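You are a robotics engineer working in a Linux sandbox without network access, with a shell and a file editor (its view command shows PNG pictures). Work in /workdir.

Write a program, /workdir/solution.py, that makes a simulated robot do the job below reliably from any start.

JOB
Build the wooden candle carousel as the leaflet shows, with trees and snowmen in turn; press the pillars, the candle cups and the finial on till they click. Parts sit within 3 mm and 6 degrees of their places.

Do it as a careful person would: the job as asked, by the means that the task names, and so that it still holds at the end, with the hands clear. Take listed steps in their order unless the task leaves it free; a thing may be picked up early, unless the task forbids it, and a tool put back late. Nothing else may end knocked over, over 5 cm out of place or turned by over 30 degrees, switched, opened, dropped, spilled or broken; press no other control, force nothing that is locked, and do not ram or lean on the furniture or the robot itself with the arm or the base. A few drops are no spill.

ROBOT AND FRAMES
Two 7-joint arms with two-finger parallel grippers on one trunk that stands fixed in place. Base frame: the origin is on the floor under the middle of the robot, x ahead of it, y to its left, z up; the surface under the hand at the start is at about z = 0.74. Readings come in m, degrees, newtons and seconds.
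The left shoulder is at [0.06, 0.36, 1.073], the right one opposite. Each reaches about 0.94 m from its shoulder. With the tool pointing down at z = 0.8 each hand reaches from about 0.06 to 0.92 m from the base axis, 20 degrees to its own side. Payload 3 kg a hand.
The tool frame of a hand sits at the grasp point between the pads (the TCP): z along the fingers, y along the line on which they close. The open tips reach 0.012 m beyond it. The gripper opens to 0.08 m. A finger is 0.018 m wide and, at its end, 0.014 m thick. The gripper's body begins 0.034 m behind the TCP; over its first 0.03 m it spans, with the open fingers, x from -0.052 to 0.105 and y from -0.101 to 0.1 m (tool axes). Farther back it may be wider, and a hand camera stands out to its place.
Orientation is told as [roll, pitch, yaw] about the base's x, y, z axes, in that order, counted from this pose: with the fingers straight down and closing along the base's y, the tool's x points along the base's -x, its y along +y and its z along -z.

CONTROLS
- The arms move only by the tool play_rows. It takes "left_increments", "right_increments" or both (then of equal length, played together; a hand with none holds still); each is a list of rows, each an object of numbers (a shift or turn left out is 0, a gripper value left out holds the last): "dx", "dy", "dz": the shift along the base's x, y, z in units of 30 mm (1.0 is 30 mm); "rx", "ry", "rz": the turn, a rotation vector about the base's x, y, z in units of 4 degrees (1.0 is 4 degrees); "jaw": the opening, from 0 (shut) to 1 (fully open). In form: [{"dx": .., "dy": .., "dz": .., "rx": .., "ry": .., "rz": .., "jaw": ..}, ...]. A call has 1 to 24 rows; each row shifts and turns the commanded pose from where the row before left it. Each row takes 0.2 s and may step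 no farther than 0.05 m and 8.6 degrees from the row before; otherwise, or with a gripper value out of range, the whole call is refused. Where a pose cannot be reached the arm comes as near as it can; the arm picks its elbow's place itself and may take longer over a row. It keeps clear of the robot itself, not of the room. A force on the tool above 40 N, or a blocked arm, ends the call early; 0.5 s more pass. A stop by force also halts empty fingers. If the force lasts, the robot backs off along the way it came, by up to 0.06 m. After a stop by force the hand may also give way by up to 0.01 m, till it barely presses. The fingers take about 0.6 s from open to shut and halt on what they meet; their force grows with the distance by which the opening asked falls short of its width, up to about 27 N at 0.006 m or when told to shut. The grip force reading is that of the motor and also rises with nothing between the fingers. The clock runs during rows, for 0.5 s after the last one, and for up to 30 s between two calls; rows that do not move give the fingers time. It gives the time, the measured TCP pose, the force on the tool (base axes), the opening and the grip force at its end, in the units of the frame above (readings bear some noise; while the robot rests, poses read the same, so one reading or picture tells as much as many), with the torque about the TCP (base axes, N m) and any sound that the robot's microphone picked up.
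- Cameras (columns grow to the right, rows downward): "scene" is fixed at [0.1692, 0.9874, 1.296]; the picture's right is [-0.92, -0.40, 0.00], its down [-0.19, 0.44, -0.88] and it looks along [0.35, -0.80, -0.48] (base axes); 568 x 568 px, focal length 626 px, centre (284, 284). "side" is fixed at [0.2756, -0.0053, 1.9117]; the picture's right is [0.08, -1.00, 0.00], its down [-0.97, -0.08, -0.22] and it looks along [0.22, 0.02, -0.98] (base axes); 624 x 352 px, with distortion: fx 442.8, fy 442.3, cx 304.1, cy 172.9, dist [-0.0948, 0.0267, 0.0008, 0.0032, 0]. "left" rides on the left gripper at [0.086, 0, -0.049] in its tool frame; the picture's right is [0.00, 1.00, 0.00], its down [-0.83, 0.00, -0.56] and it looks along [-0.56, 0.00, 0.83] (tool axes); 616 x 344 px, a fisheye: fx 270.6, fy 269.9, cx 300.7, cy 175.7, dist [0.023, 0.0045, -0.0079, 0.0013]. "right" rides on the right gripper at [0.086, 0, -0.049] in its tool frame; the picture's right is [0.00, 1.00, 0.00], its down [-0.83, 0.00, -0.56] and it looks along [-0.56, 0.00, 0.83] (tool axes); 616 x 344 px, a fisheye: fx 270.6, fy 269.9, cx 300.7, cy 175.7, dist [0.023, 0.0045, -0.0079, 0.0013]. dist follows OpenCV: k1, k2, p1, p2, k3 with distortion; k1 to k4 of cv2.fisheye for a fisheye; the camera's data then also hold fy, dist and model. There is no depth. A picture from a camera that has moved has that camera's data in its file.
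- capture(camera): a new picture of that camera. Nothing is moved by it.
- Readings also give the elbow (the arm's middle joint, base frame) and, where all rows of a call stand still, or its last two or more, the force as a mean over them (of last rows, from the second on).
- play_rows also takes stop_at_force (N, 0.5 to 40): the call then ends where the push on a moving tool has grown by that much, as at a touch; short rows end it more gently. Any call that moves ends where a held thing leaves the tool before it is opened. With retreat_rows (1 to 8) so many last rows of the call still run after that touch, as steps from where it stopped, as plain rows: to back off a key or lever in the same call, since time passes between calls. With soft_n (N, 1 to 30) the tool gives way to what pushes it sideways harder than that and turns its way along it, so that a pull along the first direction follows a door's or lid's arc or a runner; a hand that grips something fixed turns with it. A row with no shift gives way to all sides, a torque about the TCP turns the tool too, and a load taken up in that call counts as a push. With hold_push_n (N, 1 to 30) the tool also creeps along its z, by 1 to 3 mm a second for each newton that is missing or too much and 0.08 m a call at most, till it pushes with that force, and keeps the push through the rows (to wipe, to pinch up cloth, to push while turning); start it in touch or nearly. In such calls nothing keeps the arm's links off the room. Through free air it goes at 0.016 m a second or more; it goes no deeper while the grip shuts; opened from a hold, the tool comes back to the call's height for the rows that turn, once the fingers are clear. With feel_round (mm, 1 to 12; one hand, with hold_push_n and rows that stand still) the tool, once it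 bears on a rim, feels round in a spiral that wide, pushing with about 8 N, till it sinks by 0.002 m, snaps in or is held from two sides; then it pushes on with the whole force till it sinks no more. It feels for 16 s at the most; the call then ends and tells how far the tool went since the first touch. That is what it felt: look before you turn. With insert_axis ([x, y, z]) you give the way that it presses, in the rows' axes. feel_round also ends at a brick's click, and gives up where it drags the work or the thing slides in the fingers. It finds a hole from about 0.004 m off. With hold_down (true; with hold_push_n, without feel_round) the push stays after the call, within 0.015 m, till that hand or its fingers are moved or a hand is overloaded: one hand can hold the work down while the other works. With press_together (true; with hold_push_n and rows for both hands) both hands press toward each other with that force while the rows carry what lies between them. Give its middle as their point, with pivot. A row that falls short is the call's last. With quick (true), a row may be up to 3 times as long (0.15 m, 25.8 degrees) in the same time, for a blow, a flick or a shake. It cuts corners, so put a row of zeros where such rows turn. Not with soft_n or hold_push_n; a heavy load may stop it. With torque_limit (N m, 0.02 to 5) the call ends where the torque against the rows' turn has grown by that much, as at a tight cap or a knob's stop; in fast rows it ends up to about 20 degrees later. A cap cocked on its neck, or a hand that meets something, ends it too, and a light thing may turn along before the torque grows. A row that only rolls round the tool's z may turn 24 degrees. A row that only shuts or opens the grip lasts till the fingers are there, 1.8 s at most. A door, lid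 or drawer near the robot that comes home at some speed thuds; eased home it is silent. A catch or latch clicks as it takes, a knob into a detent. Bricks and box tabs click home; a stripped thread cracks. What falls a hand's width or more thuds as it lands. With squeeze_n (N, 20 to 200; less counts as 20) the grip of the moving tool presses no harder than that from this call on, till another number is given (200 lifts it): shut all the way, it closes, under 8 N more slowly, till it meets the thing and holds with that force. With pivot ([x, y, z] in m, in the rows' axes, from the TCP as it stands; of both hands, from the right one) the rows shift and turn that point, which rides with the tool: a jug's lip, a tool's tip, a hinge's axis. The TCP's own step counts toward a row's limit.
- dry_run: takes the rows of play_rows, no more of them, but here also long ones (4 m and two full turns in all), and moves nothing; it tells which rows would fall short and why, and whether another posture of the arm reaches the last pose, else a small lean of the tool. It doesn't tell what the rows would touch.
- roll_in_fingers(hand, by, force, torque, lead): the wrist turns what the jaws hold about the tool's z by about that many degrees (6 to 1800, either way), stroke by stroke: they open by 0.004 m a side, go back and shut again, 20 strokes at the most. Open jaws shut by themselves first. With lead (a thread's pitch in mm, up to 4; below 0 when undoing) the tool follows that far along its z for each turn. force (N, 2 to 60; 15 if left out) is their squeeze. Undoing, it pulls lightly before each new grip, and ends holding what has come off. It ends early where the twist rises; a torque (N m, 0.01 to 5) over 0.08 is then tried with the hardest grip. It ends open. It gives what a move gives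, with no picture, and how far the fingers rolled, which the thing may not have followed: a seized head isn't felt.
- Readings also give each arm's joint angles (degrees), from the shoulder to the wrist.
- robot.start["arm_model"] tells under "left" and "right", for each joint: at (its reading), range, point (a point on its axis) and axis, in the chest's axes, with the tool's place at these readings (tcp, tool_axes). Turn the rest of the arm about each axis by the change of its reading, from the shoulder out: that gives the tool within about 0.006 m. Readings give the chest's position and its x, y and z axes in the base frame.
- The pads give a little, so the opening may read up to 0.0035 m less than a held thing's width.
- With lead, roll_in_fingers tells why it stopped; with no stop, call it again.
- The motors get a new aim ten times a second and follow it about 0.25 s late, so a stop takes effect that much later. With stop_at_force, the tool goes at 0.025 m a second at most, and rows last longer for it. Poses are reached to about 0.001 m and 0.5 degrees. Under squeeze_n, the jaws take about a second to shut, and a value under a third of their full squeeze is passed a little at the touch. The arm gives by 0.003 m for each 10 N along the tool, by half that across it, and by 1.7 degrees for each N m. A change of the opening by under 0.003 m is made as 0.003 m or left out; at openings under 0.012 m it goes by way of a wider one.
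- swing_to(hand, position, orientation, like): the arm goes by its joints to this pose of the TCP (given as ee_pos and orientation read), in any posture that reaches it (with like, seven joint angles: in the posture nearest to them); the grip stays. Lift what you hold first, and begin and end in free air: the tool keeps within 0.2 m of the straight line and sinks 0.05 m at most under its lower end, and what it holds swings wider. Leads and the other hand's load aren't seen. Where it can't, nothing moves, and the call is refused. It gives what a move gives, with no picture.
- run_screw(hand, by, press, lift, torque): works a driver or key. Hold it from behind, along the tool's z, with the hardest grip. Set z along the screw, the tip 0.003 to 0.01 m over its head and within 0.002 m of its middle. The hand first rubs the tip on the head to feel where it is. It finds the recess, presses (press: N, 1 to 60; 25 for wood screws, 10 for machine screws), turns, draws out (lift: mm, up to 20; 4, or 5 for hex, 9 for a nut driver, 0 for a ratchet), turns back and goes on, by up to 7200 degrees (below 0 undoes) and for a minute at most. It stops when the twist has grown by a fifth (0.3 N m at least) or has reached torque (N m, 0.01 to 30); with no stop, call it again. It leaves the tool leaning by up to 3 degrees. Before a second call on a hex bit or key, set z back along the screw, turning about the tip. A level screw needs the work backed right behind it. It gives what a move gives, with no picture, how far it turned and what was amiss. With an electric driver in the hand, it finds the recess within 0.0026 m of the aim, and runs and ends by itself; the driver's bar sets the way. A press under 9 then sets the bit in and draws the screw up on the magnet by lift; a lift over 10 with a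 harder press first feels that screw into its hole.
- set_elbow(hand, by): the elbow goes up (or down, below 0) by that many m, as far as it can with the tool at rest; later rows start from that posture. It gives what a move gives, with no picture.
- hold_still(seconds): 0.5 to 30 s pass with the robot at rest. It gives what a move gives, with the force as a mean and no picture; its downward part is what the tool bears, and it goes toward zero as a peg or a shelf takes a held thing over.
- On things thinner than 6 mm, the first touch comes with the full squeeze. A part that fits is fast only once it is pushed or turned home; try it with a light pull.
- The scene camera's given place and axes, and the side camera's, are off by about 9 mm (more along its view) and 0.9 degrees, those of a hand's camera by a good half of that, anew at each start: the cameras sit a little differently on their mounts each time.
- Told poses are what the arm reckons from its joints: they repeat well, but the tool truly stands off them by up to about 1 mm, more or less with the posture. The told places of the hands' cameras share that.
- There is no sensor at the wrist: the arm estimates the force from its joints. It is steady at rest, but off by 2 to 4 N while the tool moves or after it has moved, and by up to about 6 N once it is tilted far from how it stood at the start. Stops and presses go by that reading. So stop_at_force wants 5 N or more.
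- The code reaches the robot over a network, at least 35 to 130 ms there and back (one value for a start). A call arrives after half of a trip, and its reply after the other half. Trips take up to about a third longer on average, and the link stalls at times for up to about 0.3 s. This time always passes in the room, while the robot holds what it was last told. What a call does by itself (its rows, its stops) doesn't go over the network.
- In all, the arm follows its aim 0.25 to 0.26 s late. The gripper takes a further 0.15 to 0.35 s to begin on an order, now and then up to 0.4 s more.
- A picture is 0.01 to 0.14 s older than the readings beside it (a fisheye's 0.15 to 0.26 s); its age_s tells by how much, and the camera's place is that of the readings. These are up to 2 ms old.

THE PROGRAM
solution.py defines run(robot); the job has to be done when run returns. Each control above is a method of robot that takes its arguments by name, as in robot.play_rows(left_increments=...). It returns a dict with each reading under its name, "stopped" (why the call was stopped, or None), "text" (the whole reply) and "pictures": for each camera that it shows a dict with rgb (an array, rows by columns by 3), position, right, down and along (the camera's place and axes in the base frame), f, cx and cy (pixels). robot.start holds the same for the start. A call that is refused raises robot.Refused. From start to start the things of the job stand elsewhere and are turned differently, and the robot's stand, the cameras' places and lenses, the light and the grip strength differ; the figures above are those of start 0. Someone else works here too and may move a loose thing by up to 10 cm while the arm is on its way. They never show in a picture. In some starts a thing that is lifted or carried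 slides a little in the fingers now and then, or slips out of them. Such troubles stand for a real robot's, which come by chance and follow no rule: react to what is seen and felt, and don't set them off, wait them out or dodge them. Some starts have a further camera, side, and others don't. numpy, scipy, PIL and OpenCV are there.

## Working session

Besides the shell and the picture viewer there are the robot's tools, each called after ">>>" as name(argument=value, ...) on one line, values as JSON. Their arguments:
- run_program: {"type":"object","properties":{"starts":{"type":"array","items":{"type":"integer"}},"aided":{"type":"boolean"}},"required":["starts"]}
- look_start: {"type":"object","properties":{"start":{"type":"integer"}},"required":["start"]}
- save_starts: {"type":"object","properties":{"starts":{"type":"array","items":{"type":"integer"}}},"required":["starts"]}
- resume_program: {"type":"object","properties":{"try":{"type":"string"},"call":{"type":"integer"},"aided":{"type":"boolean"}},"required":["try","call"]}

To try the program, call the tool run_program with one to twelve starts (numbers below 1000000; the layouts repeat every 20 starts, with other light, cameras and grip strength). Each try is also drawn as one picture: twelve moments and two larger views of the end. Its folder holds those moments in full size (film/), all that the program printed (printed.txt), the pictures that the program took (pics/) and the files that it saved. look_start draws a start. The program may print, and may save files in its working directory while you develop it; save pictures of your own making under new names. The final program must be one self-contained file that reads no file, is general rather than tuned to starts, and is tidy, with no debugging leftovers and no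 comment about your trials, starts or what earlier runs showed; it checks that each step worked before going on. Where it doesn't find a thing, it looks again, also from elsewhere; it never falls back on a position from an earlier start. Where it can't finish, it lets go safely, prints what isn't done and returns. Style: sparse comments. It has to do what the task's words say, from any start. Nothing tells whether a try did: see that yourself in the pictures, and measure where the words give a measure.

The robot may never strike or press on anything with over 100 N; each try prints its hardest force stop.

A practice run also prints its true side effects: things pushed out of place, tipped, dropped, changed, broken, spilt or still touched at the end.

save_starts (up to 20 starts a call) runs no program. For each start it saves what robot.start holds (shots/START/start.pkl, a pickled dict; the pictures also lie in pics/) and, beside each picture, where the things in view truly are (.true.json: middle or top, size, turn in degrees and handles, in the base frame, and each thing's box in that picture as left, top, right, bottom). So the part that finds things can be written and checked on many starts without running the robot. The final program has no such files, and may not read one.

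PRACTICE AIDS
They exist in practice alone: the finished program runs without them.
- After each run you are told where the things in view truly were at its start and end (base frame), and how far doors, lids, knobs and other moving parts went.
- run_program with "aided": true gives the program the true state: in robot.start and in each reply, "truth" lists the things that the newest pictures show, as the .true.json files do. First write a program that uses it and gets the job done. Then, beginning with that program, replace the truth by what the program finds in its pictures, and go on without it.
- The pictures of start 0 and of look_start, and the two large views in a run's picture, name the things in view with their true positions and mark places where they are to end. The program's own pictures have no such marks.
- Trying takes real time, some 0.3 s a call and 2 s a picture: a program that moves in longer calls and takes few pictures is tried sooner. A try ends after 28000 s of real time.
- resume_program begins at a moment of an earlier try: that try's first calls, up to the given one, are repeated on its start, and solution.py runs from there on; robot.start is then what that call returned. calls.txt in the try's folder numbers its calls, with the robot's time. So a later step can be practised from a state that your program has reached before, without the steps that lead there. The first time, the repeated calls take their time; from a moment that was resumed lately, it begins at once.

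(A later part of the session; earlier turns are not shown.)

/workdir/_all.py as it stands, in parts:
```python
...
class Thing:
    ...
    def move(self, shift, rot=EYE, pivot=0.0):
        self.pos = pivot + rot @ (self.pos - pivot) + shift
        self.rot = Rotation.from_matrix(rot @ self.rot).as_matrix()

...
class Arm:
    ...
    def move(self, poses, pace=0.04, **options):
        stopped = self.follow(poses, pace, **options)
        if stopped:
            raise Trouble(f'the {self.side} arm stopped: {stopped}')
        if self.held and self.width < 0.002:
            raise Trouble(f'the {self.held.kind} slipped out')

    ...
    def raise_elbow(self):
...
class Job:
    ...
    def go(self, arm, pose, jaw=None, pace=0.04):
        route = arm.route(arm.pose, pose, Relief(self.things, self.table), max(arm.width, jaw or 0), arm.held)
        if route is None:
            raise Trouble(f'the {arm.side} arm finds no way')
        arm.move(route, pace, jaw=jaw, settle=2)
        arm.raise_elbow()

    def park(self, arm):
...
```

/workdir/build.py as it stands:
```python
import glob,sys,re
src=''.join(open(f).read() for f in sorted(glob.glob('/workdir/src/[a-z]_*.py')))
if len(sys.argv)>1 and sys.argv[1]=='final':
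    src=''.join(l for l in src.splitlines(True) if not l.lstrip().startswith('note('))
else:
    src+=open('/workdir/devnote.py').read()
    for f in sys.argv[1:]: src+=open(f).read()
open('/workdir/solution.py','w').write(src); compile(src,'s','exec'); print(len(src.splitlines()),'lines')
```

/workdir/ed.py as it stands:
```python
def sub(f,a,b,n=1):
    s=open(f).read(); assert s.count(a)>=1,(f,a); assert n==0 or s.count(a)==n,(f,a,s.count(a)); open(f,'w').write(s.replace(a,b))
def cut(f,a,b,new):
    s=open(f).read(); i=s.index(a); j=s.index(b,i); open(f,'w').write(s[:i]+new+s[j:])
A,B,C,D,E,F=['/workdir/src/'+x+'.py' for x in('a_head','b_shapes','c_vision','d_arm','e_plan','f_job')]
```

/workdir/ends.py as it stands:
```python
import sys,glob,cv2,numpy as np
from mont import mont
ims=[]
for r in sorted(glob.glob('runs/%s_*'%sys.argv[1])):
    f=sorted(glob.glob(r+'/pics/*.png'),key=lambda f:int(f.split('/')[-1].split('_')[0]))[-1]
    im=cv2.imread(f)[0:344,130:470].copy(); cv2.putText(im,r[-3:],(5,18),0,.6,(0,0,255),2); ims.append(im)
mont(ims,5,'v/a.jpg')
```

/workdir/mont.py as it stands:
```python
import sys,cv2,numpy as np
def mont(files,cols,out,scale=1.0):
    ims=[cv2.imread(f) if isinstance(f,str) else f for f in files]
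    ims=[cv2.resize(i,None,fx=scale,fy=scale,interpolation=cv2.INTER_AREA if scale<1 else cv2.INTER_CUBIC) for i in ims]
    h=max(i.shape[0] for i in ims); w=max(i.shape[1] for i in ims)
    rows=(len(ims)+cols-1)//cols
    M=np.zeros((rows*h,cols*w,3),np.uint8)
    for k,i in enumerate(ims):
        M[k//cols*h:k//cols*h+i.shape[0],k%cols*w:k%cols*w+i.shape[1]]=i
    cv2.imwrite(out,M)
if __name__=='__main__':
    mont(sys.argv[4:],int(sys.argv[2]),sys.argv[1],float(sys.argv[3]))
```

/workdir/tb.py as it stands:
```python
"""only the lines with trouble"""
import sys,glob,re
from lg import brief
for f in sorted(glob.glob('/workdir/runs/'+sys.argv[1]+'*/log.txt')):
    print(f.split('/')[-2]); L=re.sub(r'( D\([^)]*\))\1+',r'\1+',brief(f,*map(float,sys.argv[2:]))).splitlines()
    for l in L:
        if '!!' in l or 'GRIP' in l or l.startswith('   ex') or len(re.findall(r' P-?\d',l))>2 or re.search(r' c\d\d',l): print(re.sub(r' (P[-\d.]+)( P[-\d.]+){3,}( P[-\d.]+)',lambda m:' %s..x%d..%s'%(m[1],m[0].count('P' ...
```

>>> run_program(starts=[420,421,422,423,424,425,426,427,428,429])

```text
start 420: the program ran to its end; ended at 1169 s after 599 calls; force stops 0; side effects: none; picture: runs/034_start420/film.png
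truly, at the start (base frame, m): carousel base middle [0.538, 0.014, 0.761], turned -95.0 degrees; carousel turntable middle [0.634, 0.27, 0.835], turned 33.0 degrees; wooden snowman middle [0.337, -0.073, 0.77], turned -56.0 degrees; red candle middle [0.524, -0.174, 0.779], turned -96.0 degrees; wooden fir tree middle [0.346, -0.311, 0.771], turned 138.0 degrees; red candle middle [0.518, -0.234, 0.779], turned -96.0 degrees; wooden snowman middle [0.685, -0.229, 0.77], turned 179.0 degrees; red candle middle [0.512, -0.293, 0.779], turned -96.0 degrees; wooden fir tree middle [0.686, -0.359, 0.771], turned 129.0 degrees; red candle middle [0.506, -0.353, 0.779], turned -96.0 degrees; carousel top frame middle [0.656, 0.484, 0.751], turned -122.0 degrees; carousel fan middle [0.402, 0.396, 0.757], turned 39.0 degrees; carousel pillar middle [0.587, -0.18, 0.81], turned -96.0 degrees; candle cup middle [0.332, -0.179, 0.754], turned 172.0 degrees; carousel pillar middle [0.581, -0.24, 0.81], turned -96.0 degrees; candle cup middle [0.447, -0.188, 0.754], turned 2.0 degrees
truly, at the end (base frame, m): carousel base middle [0.537, 0.012, 0.761], turned -95.0 degrees; carousel turntable middle [0.536, 0.013, 0.86], turned -108.0 degrees; wooden snowman middle [0.526, -0.018, 0.804], turned -149.0 degrees; red candle middle [0.448, 0.021, 0.81], turned -59.0 degrees; wooden fir tree middle [0.567, 0.003, 0.805], turned 61.0 degrees; red candle middle [0.545, 0.1, 0.81], turned -96.0 degrees; wooden snowman middle [0.546, 0.043, 0.804], turned -158.0 degrees; red candle middle [0.528, -0.076, 0.81], turned -96.0 degrees; wooden fir tree middle [0.506, 0.023, 0.805], turned -11.0 degrees; red candle middle [0.624, 0.004, 0.81], turned -72.0 degrees; carousel top frame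 middle [0.537, 0.012, 0.888], turned 175.0 degrees; carousel fan middle [0.536, 0.012, 0.929], turned 37.0 degrees; carousel pillar middle [0.494, 0.063, 0.825], turned -96.0 degrees; candle cup middle [0.624, 0.004, 0.776], turned 176.0 degrees; carousel pillar middle [0.579, -0.039, 0.825], turned -97.0 degrees; candle cup middle [0.528, -0.075, 0.776], turned 49.0 degrees
The carousel is built.

start 421: the program ran to its end; ended at 1183 s after 614 calls; force stops 0; side effects: none; picture: runs/034_start421/film.png
truly, at the start (base frame, m): carousel base middle [0.622, 0.134, 0.761], turned -95.0 degrees; carousel turntable middle [0.717, 0.369, 0.835], turned -119.0 degrees; wooden snowman middle [0.469, 0.221, 0.77], turned 20.0 degrees; red candle middle [0.583, -0.041, 0.779], turned -84.0 degrees; wooden fir tree middle [0.462, -0.287, 0.771], turned 155.0 degrees; red candle middle [0.59, -0.101, 0.779], turned -84.0 degrees; wooden snowman middle [0.453, 0.008, 0.77], turned 153.0 degrees; red candle middle [0.596, -0.16, 0.779], turned -84.0 degrees; wooden fir tree middle [0.733, -0.332, 0.771], turned -59.0 degrees; red candle middle [0.603, -0.22, 0.779], turned -84.0 degrees; carousel top frame middle [0.872, 0.556, 0.751], turned 33.0 degrees; carousel fan middle [0.482, 0.405, 0.757], turned -168.0 degrees; carousel pillar middle [0.647, -0.034, 0.81], turned -84.0 degrees; candle cup middle [0.549, -0.288, 0.754], turned -161.0 degrees; carousel pillar middle [0.653, -0.094, 0.81], turned -84.0 degrees; candle cup middle [0.429, -0.354, 0.754], turned -112.0 degrees
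truly, at the end (base frame, m): carousel base middle [0.622, 0.135, 0.761], turned -95.0 degrees; carousel turntable middle [0.622, 0.135, 0.86], turned -173.0 degrees; wooden snowman middle [0.626, 0.103, 0.804], turned -98.0 degrees; red candle middle [0.534, 0.143, 0.81], turned -96.0 degrees; wooden fir tree middle [0.654, 0.139, 0.805], turned 95.0 degrees; red candle middle [0.71, 0.128, 0.81], turned -72.0 degrees; wooden snowman middle [0.618, 0.167, 0.804], turned 178.0 degrees; red candle middle [0.63, 0.223, 0.81], turned -84.0 degrees; wooden fir tree middle [0.59, 0.131, 0.805], turned -118.0 degrees; red candle middle [0.615, 0.047, 0.81], turned -96.0 degrees; carousel top frame middle [0.623, 0.135, 0.888], turned -95.0 degrees; carousel fan middle [0.622, 0.135, 0.929], turned -157.0 degrees; carousel pillar middle [0.673, 0.178, 0.825], turned -83.0 degrees; candle cup middle [0.615, 0.048, 0.776], turned -173.0 degrees; carousel pillar middle [0.58, 0.186, 0.825], turned -84.0 degrees; candle cup middle [0.63, 0.223, 0.776], turned -119.0 degrees
the cup was missed; looking again
The carousel is built.

start 422: the program ran to its end; ended at 1137 s after 582 calls; force stops 0; side effects: none; picture: runs/034_start422/film.png
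truly, at the start (base frame, m): carousel base middle [0.603, 0.183, 0.761], turned 4.0 degrees; carousel turntable middle [0.652, 0.387, 0.835], turned -171.0 degrees; wooden snowman middle [0.413, 0.148, 0.77], turned 173.0 degrees; red candle middle [0.578, -0.01, 0.779], turned -90.0 degrees; wooden fir tree middle [0.525, -0.033, 0.771], turned 3.0 degrees; red candle middle [0.578, -0.07, 0.779], turned -90.0 degrees; wooden snowman middle [0.469, -0.193, 0.77], turned 156.0 degrees; red candle middle [0.578, -0.13, 0.779], turned -90.0 degrees; wooden fir tree middle [0.468, -0.13, 0.771], turned 85.0 degrees; red candle middle [0.578, -0.19, 0.779], turned -90.0 degrees; carousel top frame middle [0.761, 0.559, 0.751], turned -93.0 degrees; carousel fan middle [0.436, 0.583, 0.757], turned 147.0 degrees; carousel pillar middle [0.642, -0.01, 0.81], turned -90.0 degrees; candle cup middle [0.428, 0.059, 0.754], turned -175.0 degrees; carousel pillar middle [0.642, -0.07, 0.81], turned -90.0 degrees; candle cup middle [0.459, -0.002, 0.754], turned 151.0 degrees
truly, at the end (base frame, m): carousel base middle [0.6, 0.183, 0.761], turned 5.0 degrees; carousel turntable middle [0.6, 0.182, 0.86], turned -168.0 degrees; wooden snowman middle [0.631, 0.189, 0.804], turned 128.0 degrees; red candle middle [0.512, 0.175, 0.81], turned -102.0 degrees; wooden fir tree middle [0.593, 0.214, 0.805], turned 41.0 degrees; red candle middle [0.607, 0.094, 0.81], turned -89.0 degrees; wooden snowman middle [0.569, 0.176, 0.804], turned 38.0 degrees; red candle middle [0.688, 0.19, 0.81], turned -90.0 degrees; wooden fir tree middle [0.607, 0.151, 0.805], turned 51.0 degrees; red candle middle [0.593, 0.271, 0.81], turned -90.0 degrees; carousel top frame middle [0.601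, 0.182, 0.888], turned -175.0 degrees; carousel fan middle [0.6, 0.182, 0.929], turned 147.0 degrees; carousel pillar middle [0.651, 0.14, 0.825], turned -89.0 degrees; candle cup middle [0.688, 0.19, 0.776], turned -170.0 degrees; carousel pillar middle [0.55, 0.225, 0.825], turned -88.0 degrees; candle cup middle [0.607, 0.095, 0.776], turned 115.0 degrees
The carousel is built.

start 423: the program ran to its end; ended at 1166 s after 610 calls; force stops 0; side effects: none; picture: runs/034_start423/film.png
truly, at the start (base frame, m): carousel base middle [0.612, 0.144, 0.761], turned 83.0 degrees; carousel turntable middle [0.64, 0.329, 0.835], turned -87.0 degrees; wooden snowman middle [0.483, -0.35, 0.77], turned -59.0 degrees; red candle middle [0.573, -0.038, 0.779], turned -89.0 degrees; wooden fir tree middle [0.781, -0.086, 0.771], turned -36.0 degrees; red candle middle [0.574, -0.098, 0.779], turned -89.0 degrees; wooden snowman middle [0.366, 0.142, 0.77], turned 61.0 degrees; red candle middle [0.575, -0.158, 0.779], turned -89.0 degrees; wooden fir tree middle [0.734, -0.237, 0.771], turned 107.0 degrees; red candle middle [0.577, -0.218, 0.779], turned -89.0 degrees; carousel top frame middle [0.749, 0.535, 0.751], turned 50.0 degrees; carousel fan middle [0.449, 0.564, 0.757], turned -108.0 degrees; carousel pillar middle [0.637, -0.037, 0.81], turned -89.0 degrees; candle cup middle [0.451, -0.08, 0.754], turned 36.0 degrees; carousel pillar middle [0.638, -0.097, 0.81], turned -89.0 degrees; candle cup middle [0.435, -0.221, 0.754], turned 104.0 degrees
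truly, at the end (base frame, m): carousel base middle [0.612, 0.144, 0.761], turned 83.0 degrees; carousel turntable middle [0.611, 0.145, 0.86], turned 94.0 degrees; wooden snowman middle [0.643, 0.147, 0.804], turned 37.0 degrees; red candle middle [0.524, 0.155, 0.81], turned -77.0 degrees; wooden fir tree middle [0.614, 0.113, 0.805], turned -12.0 degrees; red candle middle [0.699, 0.134, 0.81], turned -89.0 degrees; wooden snowman middle [0.579, 0.142, 0.804], turned -126.0 degrees; red candle middle [0.622, 0.232, 0.81], turned -89.0 degrees; wooden fir tree middle [0.609, 0.177, 0.805], turned -69.0 degrees; red candle middle [0.601, 0.057, 0.81], turned -114.0 degrees; carousel top frame middle [0.612, 0.144, 0.888], turned -7.0 degrees; carousel fan middle [0.612, 0.145, 0.929], turned -84.0 degrees; carousel pillar middle [0.571, 0.196, 0.825], turned -89.0 degrees; candle cup middle [0.601, 0.057, 0.776], turned 12.0 degrees; carousel pillar middle [0.663, 0.185, 0.825], turned -90.0 degrees; candle cup middle [0.622, 0.232, 0.776], turned 116.0 degrees
the left arm stopped: stopped in row 4 (left hand): the held thing left the tool; the commanded pose is now the measured one; looking again
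The carousel is built.

start 424: the program ran to its end; ended at 1118 s after 579 calls; force stops 0; side effects: none; picture: runs/034_start424/film.png
truly, at the start (base frame, m): carousel base middle [0.602, 0.12, 0.761], turned -79.0 degrees; carousel turntable middle [0.668, 0.372, 0.835], turned -91.0 degrees; wooden snowman middle [0.377, -0.073, 0.77], turned -15.0 degrees; red candle middle [0.57, -0.072, 0.779], turned -88.0 degrees; wooden fir tree middle [0.403, -0.161, 0.771], turned 178.0 degrees; red candle middle [0.572, -0.132, 0.779], turned -88.0 degrees; wooden snowman middle [0.37, -0.249, 0.77], turned 178.0 degrees; red candle middle [0.574, -0.192, 0.779], turned -88.0 degrees; wooden fir tree middle [0.372, -0.34, 0.771], turned 126.0 degrees; red candle middle [0.576, -0.252, 0.779], turned -88.0 degrees; carousel top frame middle [0.777, 0.512, 0.751], turned 103.0 degrees; carousel fan middle [0.494, 0.509, 0.757], turned -95.0 degrees; carousel pillar middle [0.634, -0.07, 0.81], turned -88.0 degrees; candle cup middle [0.706, -0.136, 0.754], turned 47.0 degrees; carousel pillar middle [0.636, -0.13, 0.81], turned -88.0 degrees; candle cup middle [0.497, -0.17, 0.754], turned 134.0 degrees
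truly, at the end (base frame, m): carousel base middle [0.6, 0.119, 0.761], turned -80.0 degrees; carousel turntable middle [0.6, 0.119, 0.86], turned 147.0 degrees; wooden snowman middle [0.627, 0.101, 0.804], turned -103.0 degrees; red candle middle [0.687, 0.133, 0.81], turned -100.0 degrees; wooden fir tree middle [0.583, 0.092, 0.805], turned 32.0 degrees; red candle middle [0.513, 0.104, 0.81], turned 176.0 degrees; wooden snowman middle [0.574, 0.136, 0.804], turned 8.0 degrees; red candle middle [0.585, 0.206, 0.81], turned -88.0 degrees; wooden fir tree middle [0.618, 0.145, 0.805], turned 124.0 degrees; red candle middle [0.615, 0.032, 0.81], turned -101.0 degrees; carousel top frame middle [0.601, 0.119, 0.888], turned 9.0 degrees; carousel fan middle [0.601, 0.118, 0.929], turned -90.0 degrees; carousel pillar middle [0.546, 0.157, 0.825], turned -89.0 degrees; candle cup middle [0.513, 0.104, 0.776], turned 47.0 degrees; carousel pillar middle [0.638, 0.173, 0.825], turned -88.0 degrees; candle cup middle [0.585, 0.206, 0.776], turned 61.0 degrees
The carousel is built.

start 425: the program ran to its end; ended at 1139 s after 593 calls; force stops 0; side effects: none; picture: runs/034_start425/film.png
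truly, at the start (base frame, m): carousel base middle [0.462, 0.222, 0.761], turned -79.0 degrees; carousel turntable middle [0.617, 0.432, 0.835], turned 78.0 degrees; wooden snowman middle [0.36, -0.085, 0.77], turned 102.0 degrees; red candle middle [0.528, -0.005, 0.779], turned -86.0 degrees; wooden fir tree middle [0.406, 0.032, 0.771], turned -162.0 degrees; red candle middle [0.533, -0.065, 0.779], turned -86.0 degrees; wooden snowman middle [0.392, -0.025, 0.77], turned -149.0 degrees; red candle middle [0.537, -0.125, 0.779], turned -86.0 degrees; wooden fir tree middle [0.469, 0.006, 0.771], turned 48.0 degrees; red candle middle [0.541, -0.184, 0.779], turned -86.0 degrees; carousel top frame middle [0.696, 0.624, 0.751], turned 11.0 degrees; carousel fan middle [0.381, 0.588, 0.757], turned 21.0 degrees; carousel pillar middle [0.592, 0.0, 0.81], turned -86.0 degrees; candle cup middle [0.332, 0.043, 0.754], turned -9.0 degrees; carousel pillar middle [0.596, -0.06, 0.81], turned -86.0 degrees; candle cup middle [0.449, -0.197, 0.754], turned 61.0 degrees
truly, at the end (base frame, m): carousel base middle [0.464, 0.222, 0.761], turned -79.0 degrees; carousel turntable middle [0.464, 0.222, 0.86], turned -104.0 degrees; wooden snowman middle [0.432, 0.23, 0.804], turned -55.0 degrees; red candle middle [0.377, 0.205, 0.81], turned -50.0 degrees; wooden fir tree middle [0.456, 0.191, 0.805], turned 91.0 degrees; red candle middle [0.481, 0.135, 0.81], turned -110.0 degrees; wooden snowman middle [0.495, 0.214, 0.804], turned 158.0 degrees; red candle middle [0.551, 0.239, 0.81], turned -98.0 degrees; wooden fir tree middle [0.472, 0.253, 0.805], turned 59.0 degrees; red candle middle [0.447, 0.309, 0.81], turned -86.0 degrees; carousel top frame middle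 [0.464, 0.222, 0.888], turned -79.0 degrees; carousel fan middle [0.464, 0.222, 0.929], turned 21.0 degrees; carousel pillar middle [0.409, 0.259, 0.825], turned -85.0 degrees; candle cup middle [0.55, 0.239, 0.776], turned -10.0 degrees; carousel pillar middle [0.427, 0.167, 0.825], turned -86.0 degrees; candle cup middle [0.481, 0.135, 0.776], turned -1.0 degrees
The carousel is built.

start 426: the program ran to its end; ended at 1133 s after 578 calls; force stops 0; side effects: none; picture: runs/034_start426/film.png
truly, at the start (base frame, m): carousel base middle [0.423, 0.133, 0.761], turned 80.0 degrees; carousel turntable middle [0.633, 0.142, 0.835], turned -18.0 degrees; wooden snowman middle [0.436, -0.095, 0.77], turned 32.0 degrees; red candle middle [0.538, -0.058, 0.779], turned -87.0 degrees; wooden fir tree middle [0.512, -0.319, 0.771], turned -75.0 degrees; red candle middle [0.541, -0.118, 0.779], turned -87.0 degrees; wooden snowman middle [0.697, -0.068, 0.77], turned 22.0 degrees; red candle middle [0.544, -0.178, 0.779], turned -87.0 degrees; wooden fir tree middle [0.743, -0.243, 0.771], turned 8.0 degrees; red candle middle [0.547, -0.238, 0.779], turned -87.0 degrees; carousel top frame middle [0.705, 0.514, 0.751], turned 67.0 degrees; carousel fan middle [0.408, 0.531, 0.757], turned -46.0 degrees; carousel pillar middle [0.602, -0.055, 0.81], turned -87.0 degrees; candle cup middle [0.463, -0.211, 0.754], turned -180.0 degrees; carousel pillar middle [0.605, -0.115, 0.81], turned -87.0 degrees; candle cup middle [0.407, -0.229, 0.754], turned 83.0 degrees
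truly, at the end (base frame, m): carousel base middle [0.423, 0.131, 0.761], turned 80.0 degrees; carousel turntable middle [0.423, 0.131, 0.86], turned 100.0 degrees; wooden snowman middle [0.391, 0.126, 0.804], turned -175.0 degrees; red candle middle [0.336, 0.147, 0.81], turned -75.0 degrees; wooden fir tree middle [0.428, 0.1, 0.805], turned -74.0 degrees; red candle middle [0.408, 0.044, 0.81], turned -123.0 degrees; wooden snowman middle [0.454, 0.137, 0.804], turned -88.0 degrees; red candle middle [0.438, 0.218, 0.81], turned -87.0 degrees; wooden fir tree middle [0.417, 0.163, 0.805], turned 174.0 degrees; red candle middle [0.51, 0.116, 0.81], turned -75.0 degrees; carousel top frame middle [0.424, 0.132, 0.888], turned -10.0 degrees; carousel fan middle [0.423, 0.132, 0.929], turned -46.0 degrees; carousel pillar middle [0.385, 0.186, 0.825], turned -86.0 degrees; candle cup middle [0.407, 0.045, 0.776], turned -155.0 degrees; carousel pillar middle [0.477, 0.169, 0.825], turned -89.0 degrees; candle cup middle [0.438, 0.218, 0.776], turned 96.0 degrees
The carousel is built.

start 427: the program ran to its end; ended at 1161 s after 632 calls; force stops 0; side effects: none; picture: runs/034_start427/film.png
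truly, at the start (base frame, m): carousel base middle [0.605, 0.172, 0.761], turned 93.0 degrees; carousel turntable middle [0.711, 0.374, 0.835], turned 100.0 degrees; wooden snowman middle [0.776, 0.173, 0.77], turned -165.0 degrees; red candle middle [0.593, 0.007, 0.779], turned -89.0 degrees; wooden fir tree middle [0.729, -0.061, 0.771], turned 170.0 degrees; red candle middle [0.594, -0.053, 0.779], turned -89.0 degrees; wooden snowman middle [0.421, 0.015, 0.77], turned 5.0 degrees; red candle middle [0.594, -0.113, 0.779], turned -89.0 degrees; wooden fir tree middle [0.461, 0.101, 0.771], turned 11.0 degrees; red candle middle [0.595, -0.173, 0.779], turned -89.0 degrees; carousel top frame middle [0.706, 0.555, 0.751], turned -27.0 degrees; carousel fan middle [0.47, 0.464, 0.757], turned -167.0 degrees; carousel pillar middle [0.657, 0.008, 0.81], turned -89.0 degrees; candle cup middle [0.504, -0.066, 0.754], turned 52.0 degrees; carousel pillar middle [0.658, -0.052, 0.81], turned -89.0 degrees; candle cup middle [0.477, -0.161, 0.754], turned 82.0 degrees
truly, at the end (base frame, m): carousel base middle [0.605, 0.172, 0.761], turned 93.0 degrees; carousel turntable middle [0.605, 0.172, 0.86], turned -58.0 degrees; wooden snowman middle [0.632, 0.189, 0.804], turned 90.0 degrees; red candle middle [0.517, 0.168, 0.81], turned -126.0 degrees; wooden fir tree middle [0.623, 0.145, 0.805], turned 170.0 degrees; red candle middle [0.609, 0.084, 0.81], turned -89.0 degrees; wooden snowman middle [0.579, 0.154, 0.804], turned -164.0 degrees; red candle middle [0.693, 0.176, 0.81], turned -89.0 degrees; wooden fir tree middle [0.588, 0.199, 0.805], turned 176.0 degrees; red candle middle [0.601, 0.26, 0.81], turned -89.0 degrees; carousel top frame middle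 [0.606, 0.172, 0.888], turned -87.0 degrees; carousel fan middle [0.605, 0.171, 0.929], turned -167.0 degrees; carousel pillar middle [0.654, 0.127, 0.825], turned -90.0 degrees; candle cup middle [0.601, 0.26, 0.776], turned -46.0 degrees; carousel pillar middle [0.557, 0.217, 0.825], turned -88.0 degrees; candle cup middle [0.693, 0.176, 0.776], turned 107.0 degrees
The carousel is built.

start 428: the program ran to its end; ended at 1213 s after 600 calls; force stops 0; side effects: none; picture: runs/034_start428/film.png
truly, at the start (base frame, m): carousel base middle [0.692, 0.177, 0.761], turned -113.0 degrees; carousel turntable middle [0.764, 0.402, 0.835], turned -80.0 degrees; wooden snowman middle [0.565, -0.101, 0.77], turned -91.0 degrees; red candle middle [0.678, -0.01, 0.779], turned -90.0 degrees; wooden fir tree middle [0.833, -0.171, 0.771], turned 172.0 degrees; red candle middle [0.678, -0.07, 0.779], turned -90.0 degrees; wooden snowman middle [0.465, -0.006, 0.77], turned 63.0 degrees; red candle middle [0.678, -0.13, 0.779], turned -90.0 degrees; wooden fir tree middle [0.613, -0.07, 0.771], turned -25.0 degrees; red candle middle [0.678, -0.19, 0.779], turned -90.0 degrees; carousel top frame middle [0.774, 0.64, 0.751], turned -131.0 degrees; carousel fan middle [0.538, 0.554, 0.757], turned 144.0 degrees; carousel pillar middle [0.742, -0.01, 0.81], turned -90.0 degrees; candle cup middle [0.494, 0.058, 0.754], turned -159.0 degrees; carousel pillar middle [0.742, -0.07, 0.81], turned -90.0 degrees; candle cup middle [0.486, -0.069, 0.754], turned 64.0 degrees
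truly, at the end (base frame, m): carousel base middle [0.692, 0.178, 0.761], turned -113.0 degrees; carousel turntable middle [0.692, 0.178, 0.86], turned 161.0 degrees; wooden snowman middle [0.662, 0.188, 0.804], turned 137.0 degrees; red candle middle [0.774, 0.144, 0.81], turned -101.0 degrees; wooden fir tree middle [0.682, 0.148, 0.805], turned 123.0 degrees; red candle middle [0.611, 0.212, 0.81], turned -66.0 degrees; wooden snowman middle [0.722, 0.168, 0.804], turned -9.0 degrees; red candle middle [0.727, 0.26, 0.81], turned -137.0 degrees; wooden fir tree middle [0.702, 0.209, 0.805], turned -17.0 degrees; red candle middle [0.659, 0.097, 0.81], turned -90.0 degrees; carousel top frame middle [0.692, 0.179, 0.888], turned -112.0 degrees; carousel fan middle [0.692, 0.179, 0.929], turned 143.0 degrees; carousel pillar middle [0.667, 0.239, 0.825], turned -90.0 degrees; candle cup middle [0.726, 0.259, 0.776], turned -145.0 degrees; carousel pillar middle [0.754, 0.203, 0.825], turned -150.0 degrees; candle cup middle [0.774, 0.144, 0.776], turned 64.0 degrees
The carousel is built.

start 429: the program ran to its end; ended at 1067 s after 564 calls; force stops 0; side effects: none; picture: runs/034_start429/film.png
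truly, at the start (base frame, m): carousel base middle [0.528, 0.055, 0.761], turned 174.0 degrees; carousel turntable middle [0.74, 0.057, 0.835], turned -66.0 degrees; wooden snowman middle [0.527, -0.118, 0.77], turned 55.0 degrees; red candle middle [0.628, -0.11, 0.779], turned -90.0 degrees; wooden fir tree middle [0.592, -0.414, 0.771], turned -138.0 degrees; red candle middle [0.628, -0.17, 0.779], turned -90.0 degrees; wooden snowman middle [0.552, -0.305, 0.77], turned 0.0 degrees; red candle middle [0.628, -0.23, 0.779], turned -90.0 degrees; wooden fir tree middle [0.484, -0.283, 0.771], turned 69.0 degrees; red candle middle [0.628, -0.29, 0.779], turned -90.0 degrees; carousel top frame middle [0.879, 0.378, 0.751], turned 16.0 degrees; carousel fan middle [0.563, 0.53, 0.757], turned -18.0 degrees; carousel pillar middle [0.692, -0.11, 0.81], turned -90.0 degrees; candle cup middle [0.469, -0.184, 0.754], turned 120.0 degrees; carousel pillar middle [0.692, -0.17, 0.81], turned -90.0 degrees; candle cup middle [0.765, -0.111, 0.754], turned 170.0 degrees
truly, at the end (base frame, m): carousel base middle [0.526, 0.065, 0.761], turned 172.0 degrees; carousel turntable middle [0.526, 0.065, 0.86], turned 174.0 degrees; wooden snowman middle [0.523, 0.033, 0.804], turned -58.0 degrees; red candle middle [0.438, 0.077, 0.81], turned -66.0 degrees; wooden fir tree middle [0.494, 0.068, 0.805], turned 98.0 degrees; red candle middle [0.539, 0.153, 0.81], turned -101.0 degrees; wooden snowman middle [0.529, 0.096, 0.804], turned -73.0 degrees; red candle middle [0.513, -0.022, 0.81], turned -91.0 degrees; wooden fir tree middle [0.558, 0.061, 0.805], turned -84.0 degrees; red candle middle [0.613, 0.052, 0.81], turned -78.0 degrees; carousel top frame middle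 [0.526, 0.066, 0.888], turned -98.0 degrees; carousel fan middle [0.526, 0.065, 0.929], turned -18.0 degrees; carousel pillar middle [0.486, 0.118, 0.825], turned -88.0 degrees; candle cup middle [0.538, 0.152, 0.776], turned 119.0 degrees; carousel pillar middle [0.473, 0.026, 0.825], turned -92.0 degrees; candle cup middle [0.439, 0.078, 0.776], turned 170.0 degrees
The carousel is built.
```

```bash
cd /workdir && rm -rf src_034 && cp -r src src_034 && python3 ends.py 034 && python3 tb.py 034 && python3 lg.py 034_start429 | cut -c1-170; grep -h "track" runs/034_start429/log.txt | awk '{print $1,$3,$5,$6,$9}' | awk 'NR==1|| ($3-a)^2+($4-b)^2>2.2 {print} {a=$3;b=$4}'
```

```text
034_start420
   ex 4 <324 99 750 tip82 -116> [1.00 <325 98 750 tip83 -116> 1.00 <325 98 750 tip83 -117> 1.00 <325 98 750 tip83 -117>]
034_start421
   ex 4 <437 159 749 tip83 -39> [1.00 <437 159 749 tip83 -39> 1.00 <437 159 749 tip83 -39> 1.00 <437 159 749 tip83 -39>]
727 l cup c1.2 p-8/-8: #89 !! the cup was missed
034_start422
   ex 4 <337 71 750 tip83 42> [0.99 <337 71 750 tip84 40> 0.99 <337 71 750 tip83 40> 0.98 <337 71 750 tip83 40>]
034_start423
   ex 4 <479 309 749 tip83 58> [0.98 <478 309 750 tip86 57> 0.98 <478 309 750 tip84 58> 0.97 <479 309 750 tip83 58>]
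932 l frame c1.3 p-16/-16: #112 !stopped in row 4 (left hand): the held thing left the tool;  !! the left arm stopped: stopped in row 4 (left hand): the held thing 
034_start424
   ex 4 <415 260 750 tip84 -116> [0.97 <416 260 749 tip83 -118> 0.97 <416 260 749 tip83 -118> 0.96 <416 260 750 tip84 -118>]
034_start425
   ex 4 <426 390 750 tip84 38> [1.00 <427 390 750 tip84 38> 0.99 <427 390 750 tip84 38> 0.99 <427 390 750 tip84 38>]
034_start426
   ex 4 <483 322 749 tip83 116> [0.98 <484 322 750 tip83 116> 0.98 <484 322 750 tip83 116> 0.98 <484 322 750 tip84 117>]
034_start427
   ex 4 <387 83 750 tip83 25> [1.00 <388 83 750 tip84 26> 1.00 <388 83 750 tip84 26> 0.99 <388 83 750 tip84 26>]
034_start428
   ex 4 <493 297 750 tip85 110> [0.98 <493 296 749 tip83 110> 0.98 <493 296 750 tip85 110> 0.98 <493 296 749 tip84 110>]
034_start429
   ex 4 <514 224 749 tip83 68> [0.98 <514 224 750 tip84 68> 0.97 <514 224 750 tip83 68> 0.97 <514 224 750 tip84 68>]
034_start429
 #1
   ex 4 <514 224 749 tip83 68> [0.98 <514 224 750 tip84 68> 0.97 <514 224 750 tip83 68> 0.97 <514 224 750 tip84 68>]
204 l turntable c0.0 p0/0: #25 P-0.4 C0.9 [0.5 0.1 -1.1] 0.3
251 r tree c0.5 p-36/-36: #30 P0.6 C0.8 [0.3 -0.4 1.0] 0.7
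294 l snowman c2.0 p-33/-33: #35 P0.1 C0.9 [-0.0 0.6 0.7] 0.2
347 l tree c1.8 p-33/-33: #42 P0.2 C0.8 [-0.3 -0.2 -0.1] 0.2 turn3.54
406 l snowman c2.3 p-33/-33: #49 P-0.0 C0.9 [-0.1 -0.1 0.1] 0.1
450 r pillar c0.0 p-8/-8: #54 P1.2 !snap16 C0.8 [0.5 -0.2 0.9] 0.0
486 r pillar c0.1 p-8/-8: #59 at0.60 P0.9 !snap16 C0.8 [0.4 0.3 0.4] 0.2
524 r pillar c0.1 p-8/-8: #64 P1.6 !snap15 C0.8 [-0.2 -0.4 0.8] 0.0
555 r pillar c0.0 p-8/-8: #69 P1.2 !snap17 C0.7 [-0.4 0.4 0.8] 0.2
593 r cup c0.4 p-16/-16: #74 SLID0.8 [0.7 -0.1 -0.8] [0.3 1.7 -0.0] P1.3 !snap11 C0.9 [-0.1 0.6 0.2] 0.1
632 r cup c0.5 p-8/-8: #79 h.68 SLID0.9 [1.0 0.1 -1.3] [-0.4 -1.6 -0.0] P0.2 !snap16 C0.9 [-0.0 -0.0 0.7] 0.4
685 l cup c0.7 p-16/-16: #84 SLID0.9 [1.1 -0.4 -1.0] [-0.8 2.9 -0.1] P1.0 !snap15 C0.9 [-0.0 -0.1 0.0] 0.1
734 r cup c1.1 p-30/-30: #89 SLID0.9 [0.9 0.3 -0.8] [0.3 -2.6 0.0] SLID0.8 [-1.8 0.2 0.1] [-0.3 -0.9 -0.0] P0.6 !snap15 C0.9 [0.2 0.1 0.3] 0.2
772 r candle c0.4 p-8/-8: #94 P0.3 C0.9 [0.4 0.1 1.3] 0.9
800 r candle c0.4 p-8/-8: #99 SLID0.9 [-2.3 0.3 0.6] [0.0 -2.2 0.0] P1.0 C0.9 [-0.3 -0.2 1.2] 0.5
846 l candle c0.5 p-16/-16: #104 P0.5 C0.9 [0.0 0.2 0.2] 0.2
888 r candle c0.5 p-8/-8: #109 P0.2 C0.8 [0.4 -0.1 0.2] 0.5
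927 l frame c1.7 p-16/-16: #114 P-0.4 C0.8 [0.2 0.5 -0.4] 0.3
976 l fan c0.3 p0/0: #119 P-0.5 C0.8 [0.1 -0.1 -0.2] 0.0
1021 l finial c0.4 p-24/60: #124 SLID1.0 [-0.6 0.1 2.2] [-0.0 0.0 0.0] P2.0 !snap18 C0.9 [-0.1 -0.1 -0.7] 0.6
228.2 0.91 527.3 54.2 83.8
370.8 0.74 525.9 62.4 86.6
469.7 0.88 525.8 64.3 82.1
```

View /workdir/v/a.jpg

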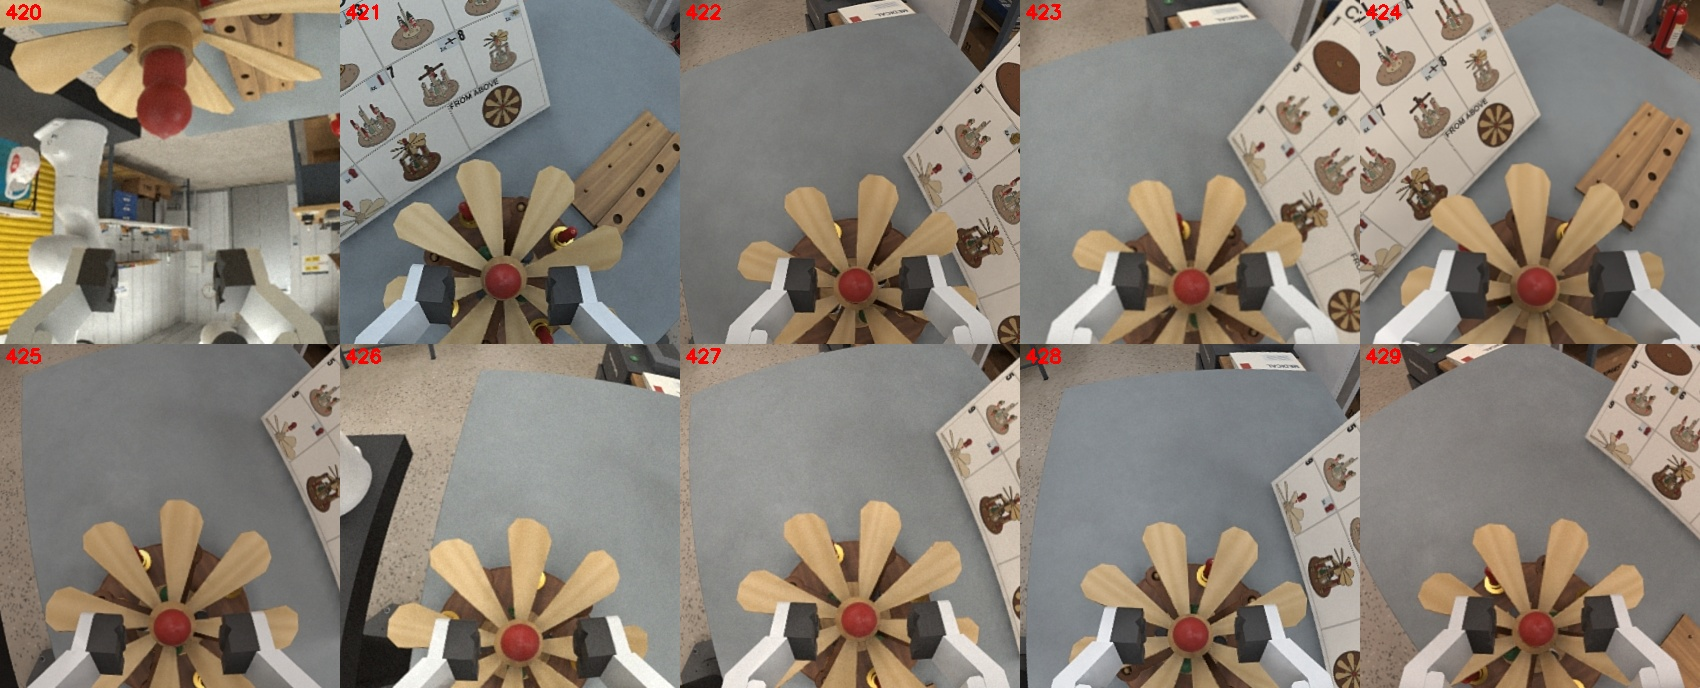

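```bash
cd /workdir && awk '$1>=324 && $1<=375' runs/034_start429/log.txt | grep -v elbow | cut -c1-190
```

```text
324.9   play l 1  [555.6 66.3 810.7|0.0 -33.0 -156.0] F [-0.20 -1.70 3.60] w37.1 q [26 39 -2 101 28 66 -150]   
327.0   play l 8  [554.9 66.7 869.0|0.0 -33.0 -156.0] F [-0.70 -1.10 2.20] w37.1 q [26 33 -2 102 26 71 -147]   
327.0 picture 39
327.0 turn -1.21 [0.96 0.93 0.93 0.57 0.60] <turntable 526.5 54.5 766.5 tip0.0 20.9>
327.0 track 0.84 <base 526.6 54.2 741.8 tip0.0 83.1 S>
327.0 check snowman 0.95 [-0.04 0.61 0.75] 0.23 False
327.0 state 4 real 447
327.0 turn options 5.95 [[3.52 -40] [3.75 -60] [3.94 80]]
336.6   play l 24  [526.3 54.0 992.0|0.2 0.1 -1.3] F [0.00 0.40 1.00] w30.1 q [38 7 -5 122 1 51 32]   
337.7   play l 3  [526.7 54.3 984.3|0.1 0.0 -0.2] F [-0.80 0.80 0.80] w30.1 q [38 8 -5 122 1 50 32]   
337.7 picture 40
337.7 track 0.84 <base 527.4 54.3 741.6 tip0.0 83.8 S>
340.0   play l 7  [528.1 54.5 934.3|0.1 0.0 -0.2] F [0.50 -1.00 1.60] w30.1 q [43 12 -10 124 3 43 31]   
341.1   play l 1  [528.1 54.5 934.3|0.2 0.0 -0.2] F [0.40 -0.90 1.60] w4.3 q [43 12 -10 124 3 43 31]   
343.7   play l 10  [528.0 54.1 934.2|0.1 0.1 -39.8] F [-0.30 -0.70 1.20] w4.3 q [38 12 -5 124 1 43 -8]   
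344.9   play l 1  [528.0 54.1 934.3|0.1 0.0 -39.8] F [-0.30 -0.80 1.10] w30.3 q [38 12 -5 124 1 43 -8]   
347.0   play l 8  [527.1 54.4 984.1|0.1 0.0 -39.8] F [0.20 -0.40 -0.10] w30.3 q [38 8 -5 122 1 50 -7]   
347.0 picture 41
347.0 turn 0.01 [0.63 0.65 0.68 0.83 0.86 0.83 0.60 0.58 0.59] <turntable 527.5 54.3 766.0 tip0.0 -18.3>
347.0 track 0.85 <base 527.4 54.2 741.5 tip0.0 83.9 S>
347.0 dry left ok
347.0 move cost 1.8 left <tree 482.3 -283.4 740.6 tip0.0 0.0> pick [482.3 -283.4 773.6|0.0 -33.0 -24.0] -> <tree 537.5 84.7 774.0 tip0.0 0.0> place [537.5 84.7 807.0|0.0 -33.0 -96.0]
352.5   play l 17  [482.1 -283.8 834.0|0.0 -32.9 -23.9] F [0.40 0.60 1.10] w38.2 q [71 50 -17 91 -26 16 63]   
353.3 picture 42
353.3 at pick 0.91 <tree 482.3 -283.4 740.6 tip0.0 0.0> <tree 482.3 -283.4 740.9 tip0.0 0.0>
355.5   play l 7  [482.4 -283.0 785.5|-0.1 -32.9 -23.9] F [1.30 -0.60 0.90] w38.2 q [72 56 -18 88 -26 13 65]   
357.5   play l 7 {'stop_at_force': 8} [482.5 -283.6 774.1|-0.1 -32.9 -23.9] F [1.60 -0.40 1.70] w38.2 q [72 58 -18 87 -26 12 65]   
358.8   play l 1  [482.5 -283.6 774.0|-0.1 -32.9 -23.9] F [1.50 -0.40 1.80] w22.3 q [72 58 -18 87 -26 12 65]   
360.6   play l 6  [482.8 -283.5 793.5|-0.1 -32.9 -23.9] F [0.00 0.30 -1.50] w22.3 q [72 55 -18 88 -26 14 64]   
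360.6 picture 43
360.6 held tree 0.92 [-0.44 -0.45 0.60]
367.0   play l 24  [537.4 83.8 887.3|-0.1 -32.9 -96.0] F [0.00 -1.00 2.40] w22.1 q [-50 52 70 132 -35 27 -55]   
368.4   play l 4  [537.9 83.7 856.7|-0.1 -32.7 -96.1] F [-0.30 -1.00 0.90] w22.1 q [-47 53 65 131 -37 24 -56]   
370.8 picture 44
370.8 held tree 0.82 [0.26 -0.14 0.00]
370.8 turn 0.19 [0.88 0.84 0.84] <turntable 526.1 62.9 767.3 tip0.0 -15.4>
370.8 track 0.74 <base 525.9 62.4 742.3 tip0.0 86.6 S>
374.5   play l 10  [534.6 93.6 822.5|0.4 -32.6 -96.4] F [-1.30 -0.20 3.60] w22.1 q [-4 27 30 130 49 24 -120]   
374.5 aimed <tree 534.6 93.8 775.3 tip0.0 0.0> [-0.29 0.46 14.63]
374.5 picture 45
374.5 held tree 0.81 [0.07 -0.09 -0.20]
374.5 turn 0.64 [0.90 0.64 0.87] <turntable 526.5 63.6 767.3 tip0.0 -15.2>
374.5 track 0.76 <base 526.3 63.2 742.3 tip0.0 86.1 S>
```

```bash
cd /workdir && cat > t34.py <<'EOF'
import re,glob,sys,numpy as np
for f in sorted(sum([glob.glob('runs/%s_*/log.txt'%a) for a in sys.argv[1:]],[])):
    last=None; out=[]; big=[]; sw=0
    for l in open(f):
        w=l.split()
        if w[1]=='play':
            m=re.search(r'\[(\S+) (\S+) (\S+)\|.* q \[(.*?)\]',l)
            if m:
                q=list(map(int,m[4].split())); p=np.array(list(map(float,m.groups()[:3])))
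                sw=max(sw,abs(q[2])*(p[2]<1050))
                if abs(q[2])>45 and p[2]<1050 and last is not None and np.hypot(*(p[:2]-last))<200: big.append('%s:%d'%(w[0].split('.')[0],q[2]))
        if w[1]=='track':
            b=np.array([float(w[4]),float(w[5])])
            if last is not None and np.linalg.norm(b-last)>3: out.append('%s:%.0fmm(sw%d)'%(w[0],np.linalg.norm(b-last),sw))
            last=b; sw=0
    print(f[5:17],out,big)
EOF
python3 t34.py 034 023 016 015 014 013 2>/dev/null | cut -c1-260
```

```text
013_start133 [] []
014_start200 [] []
014_start201 [] []
014_start202 [] []
014_start203 [] []
014_start204 [] []
014_start205 [] ['1107:55']
014_start209 [] ['603:52']
014_start211 [] []
014_start212 [] []
014_start213 [] ['412:51', '413:51', '415:52', '417:52', '418:52', '761:50']
015_start200 [] ['1175:76', '1176:76', '1177:46', '1192:46', '1193:46']
015_start202 [] ['363:-48', '1105:-66', '1106:-68', '1108:-53', '1110:-50', '1112:-50', '1115:-50', '1118:-49', '1119:-49', '1120:-49', '1122:-51', '1123:-51']
015_start203 [] ['354:-65', '356:-52', '818:56', '1251:-68', '1252:-68', '1253:-54', '1256:-52', '1258:-52', '1260:-51', '1263:-51', '1264:-51', '1265:-51', '1267:-52', '1269:-52']
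015_start204 [] []
015_start211 [] ['1146:56', '1164:57', '1165:57']
015_start212 [] []
015_start213 [] ['755:50', '1003:51', '1003:51', '1008:51', '1011:51', '1017:50', '1019:50', '1020:50', '1022:50', '1024:50', '1025:50']
016_start306 [] ['433:-47', '435:-46', '436:-46', '613:47', '617:48', '1473:55', '1474:47', '1480:49', '1483:49', '1489:50', '1491:50', '1492:50', '1495:47', '1496:47', '1498:47']
016_start307 [] ['1507:-62', '1509:-62']
016_start308 [] []
016_start310 ['205.4:19mm(sw11)'] ['1203:46', '1747:54', '1764:47', '1765:47']
016_start314 [] ['383:55', '793:-50']
016_start315 [] ['524:52', '527:68', '890:62', '892:58', '1419:55', '1600:47', '1601:47']
016_start316 ['220.9:19mm(sw4)', '882.0:5mm(sw45)', '1009.3:13mm(sw38)'] []
016_start317 [] ['443:140', '799:-46', '1106:-65', '1107:-66']
023_start411 [] ['1039:56', '1057:58', '1058:58']
023_start412 [] []
023_start417 [] ['1394:-54', '1395:-55']
023_start418 [] ['363:71', '365:65']
034_start420 [] ['793:70', '794:57', '1139:71', '1141:71', '1142:48', '1145:47', '1147:47', '1150:46', '1153:46', '1154:46', '1155:46', '1157:48', '1158:48']
034_start421 [] ['709:51', '1031:54', '1033:54', '1114:46']
034_start422 [] ['333:-56', '335:-48', '1108:-61', '1109:-62']
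034_start423 [] ['372:-64', '374:-51', '1137:-63', '1138:-63']
034_start424 [] []
034_start425 ['673.0:3mm(sw18)'] ['1063:54']
034_start426 [] []
034_start427 [] []
034_start428 [] ['1182:-52', '1184:-52']
034_start429 ['370.8:8mm(sw70)'] ['367:70', '368:65', '424:78', '426:69', '710:53', '949:49', '950:49']
```

```bash
cd /workdir && cat > e25.py <<'EOF'
from ed import *
sub(F, """        arm.move(route, pace, jaw=jaw, settle=2)
        arm.raise_elbow()
""", """        for leg in np.array_split(route, len(route) // 18 + 1 if arm.held else 1):
            arm.move(leg, pace, jaw=jaw, settle=2)
            arm.raise_elbow()
""")
EOF
python3 e25.py && python3 build.py
```

```text
2053 lines
```

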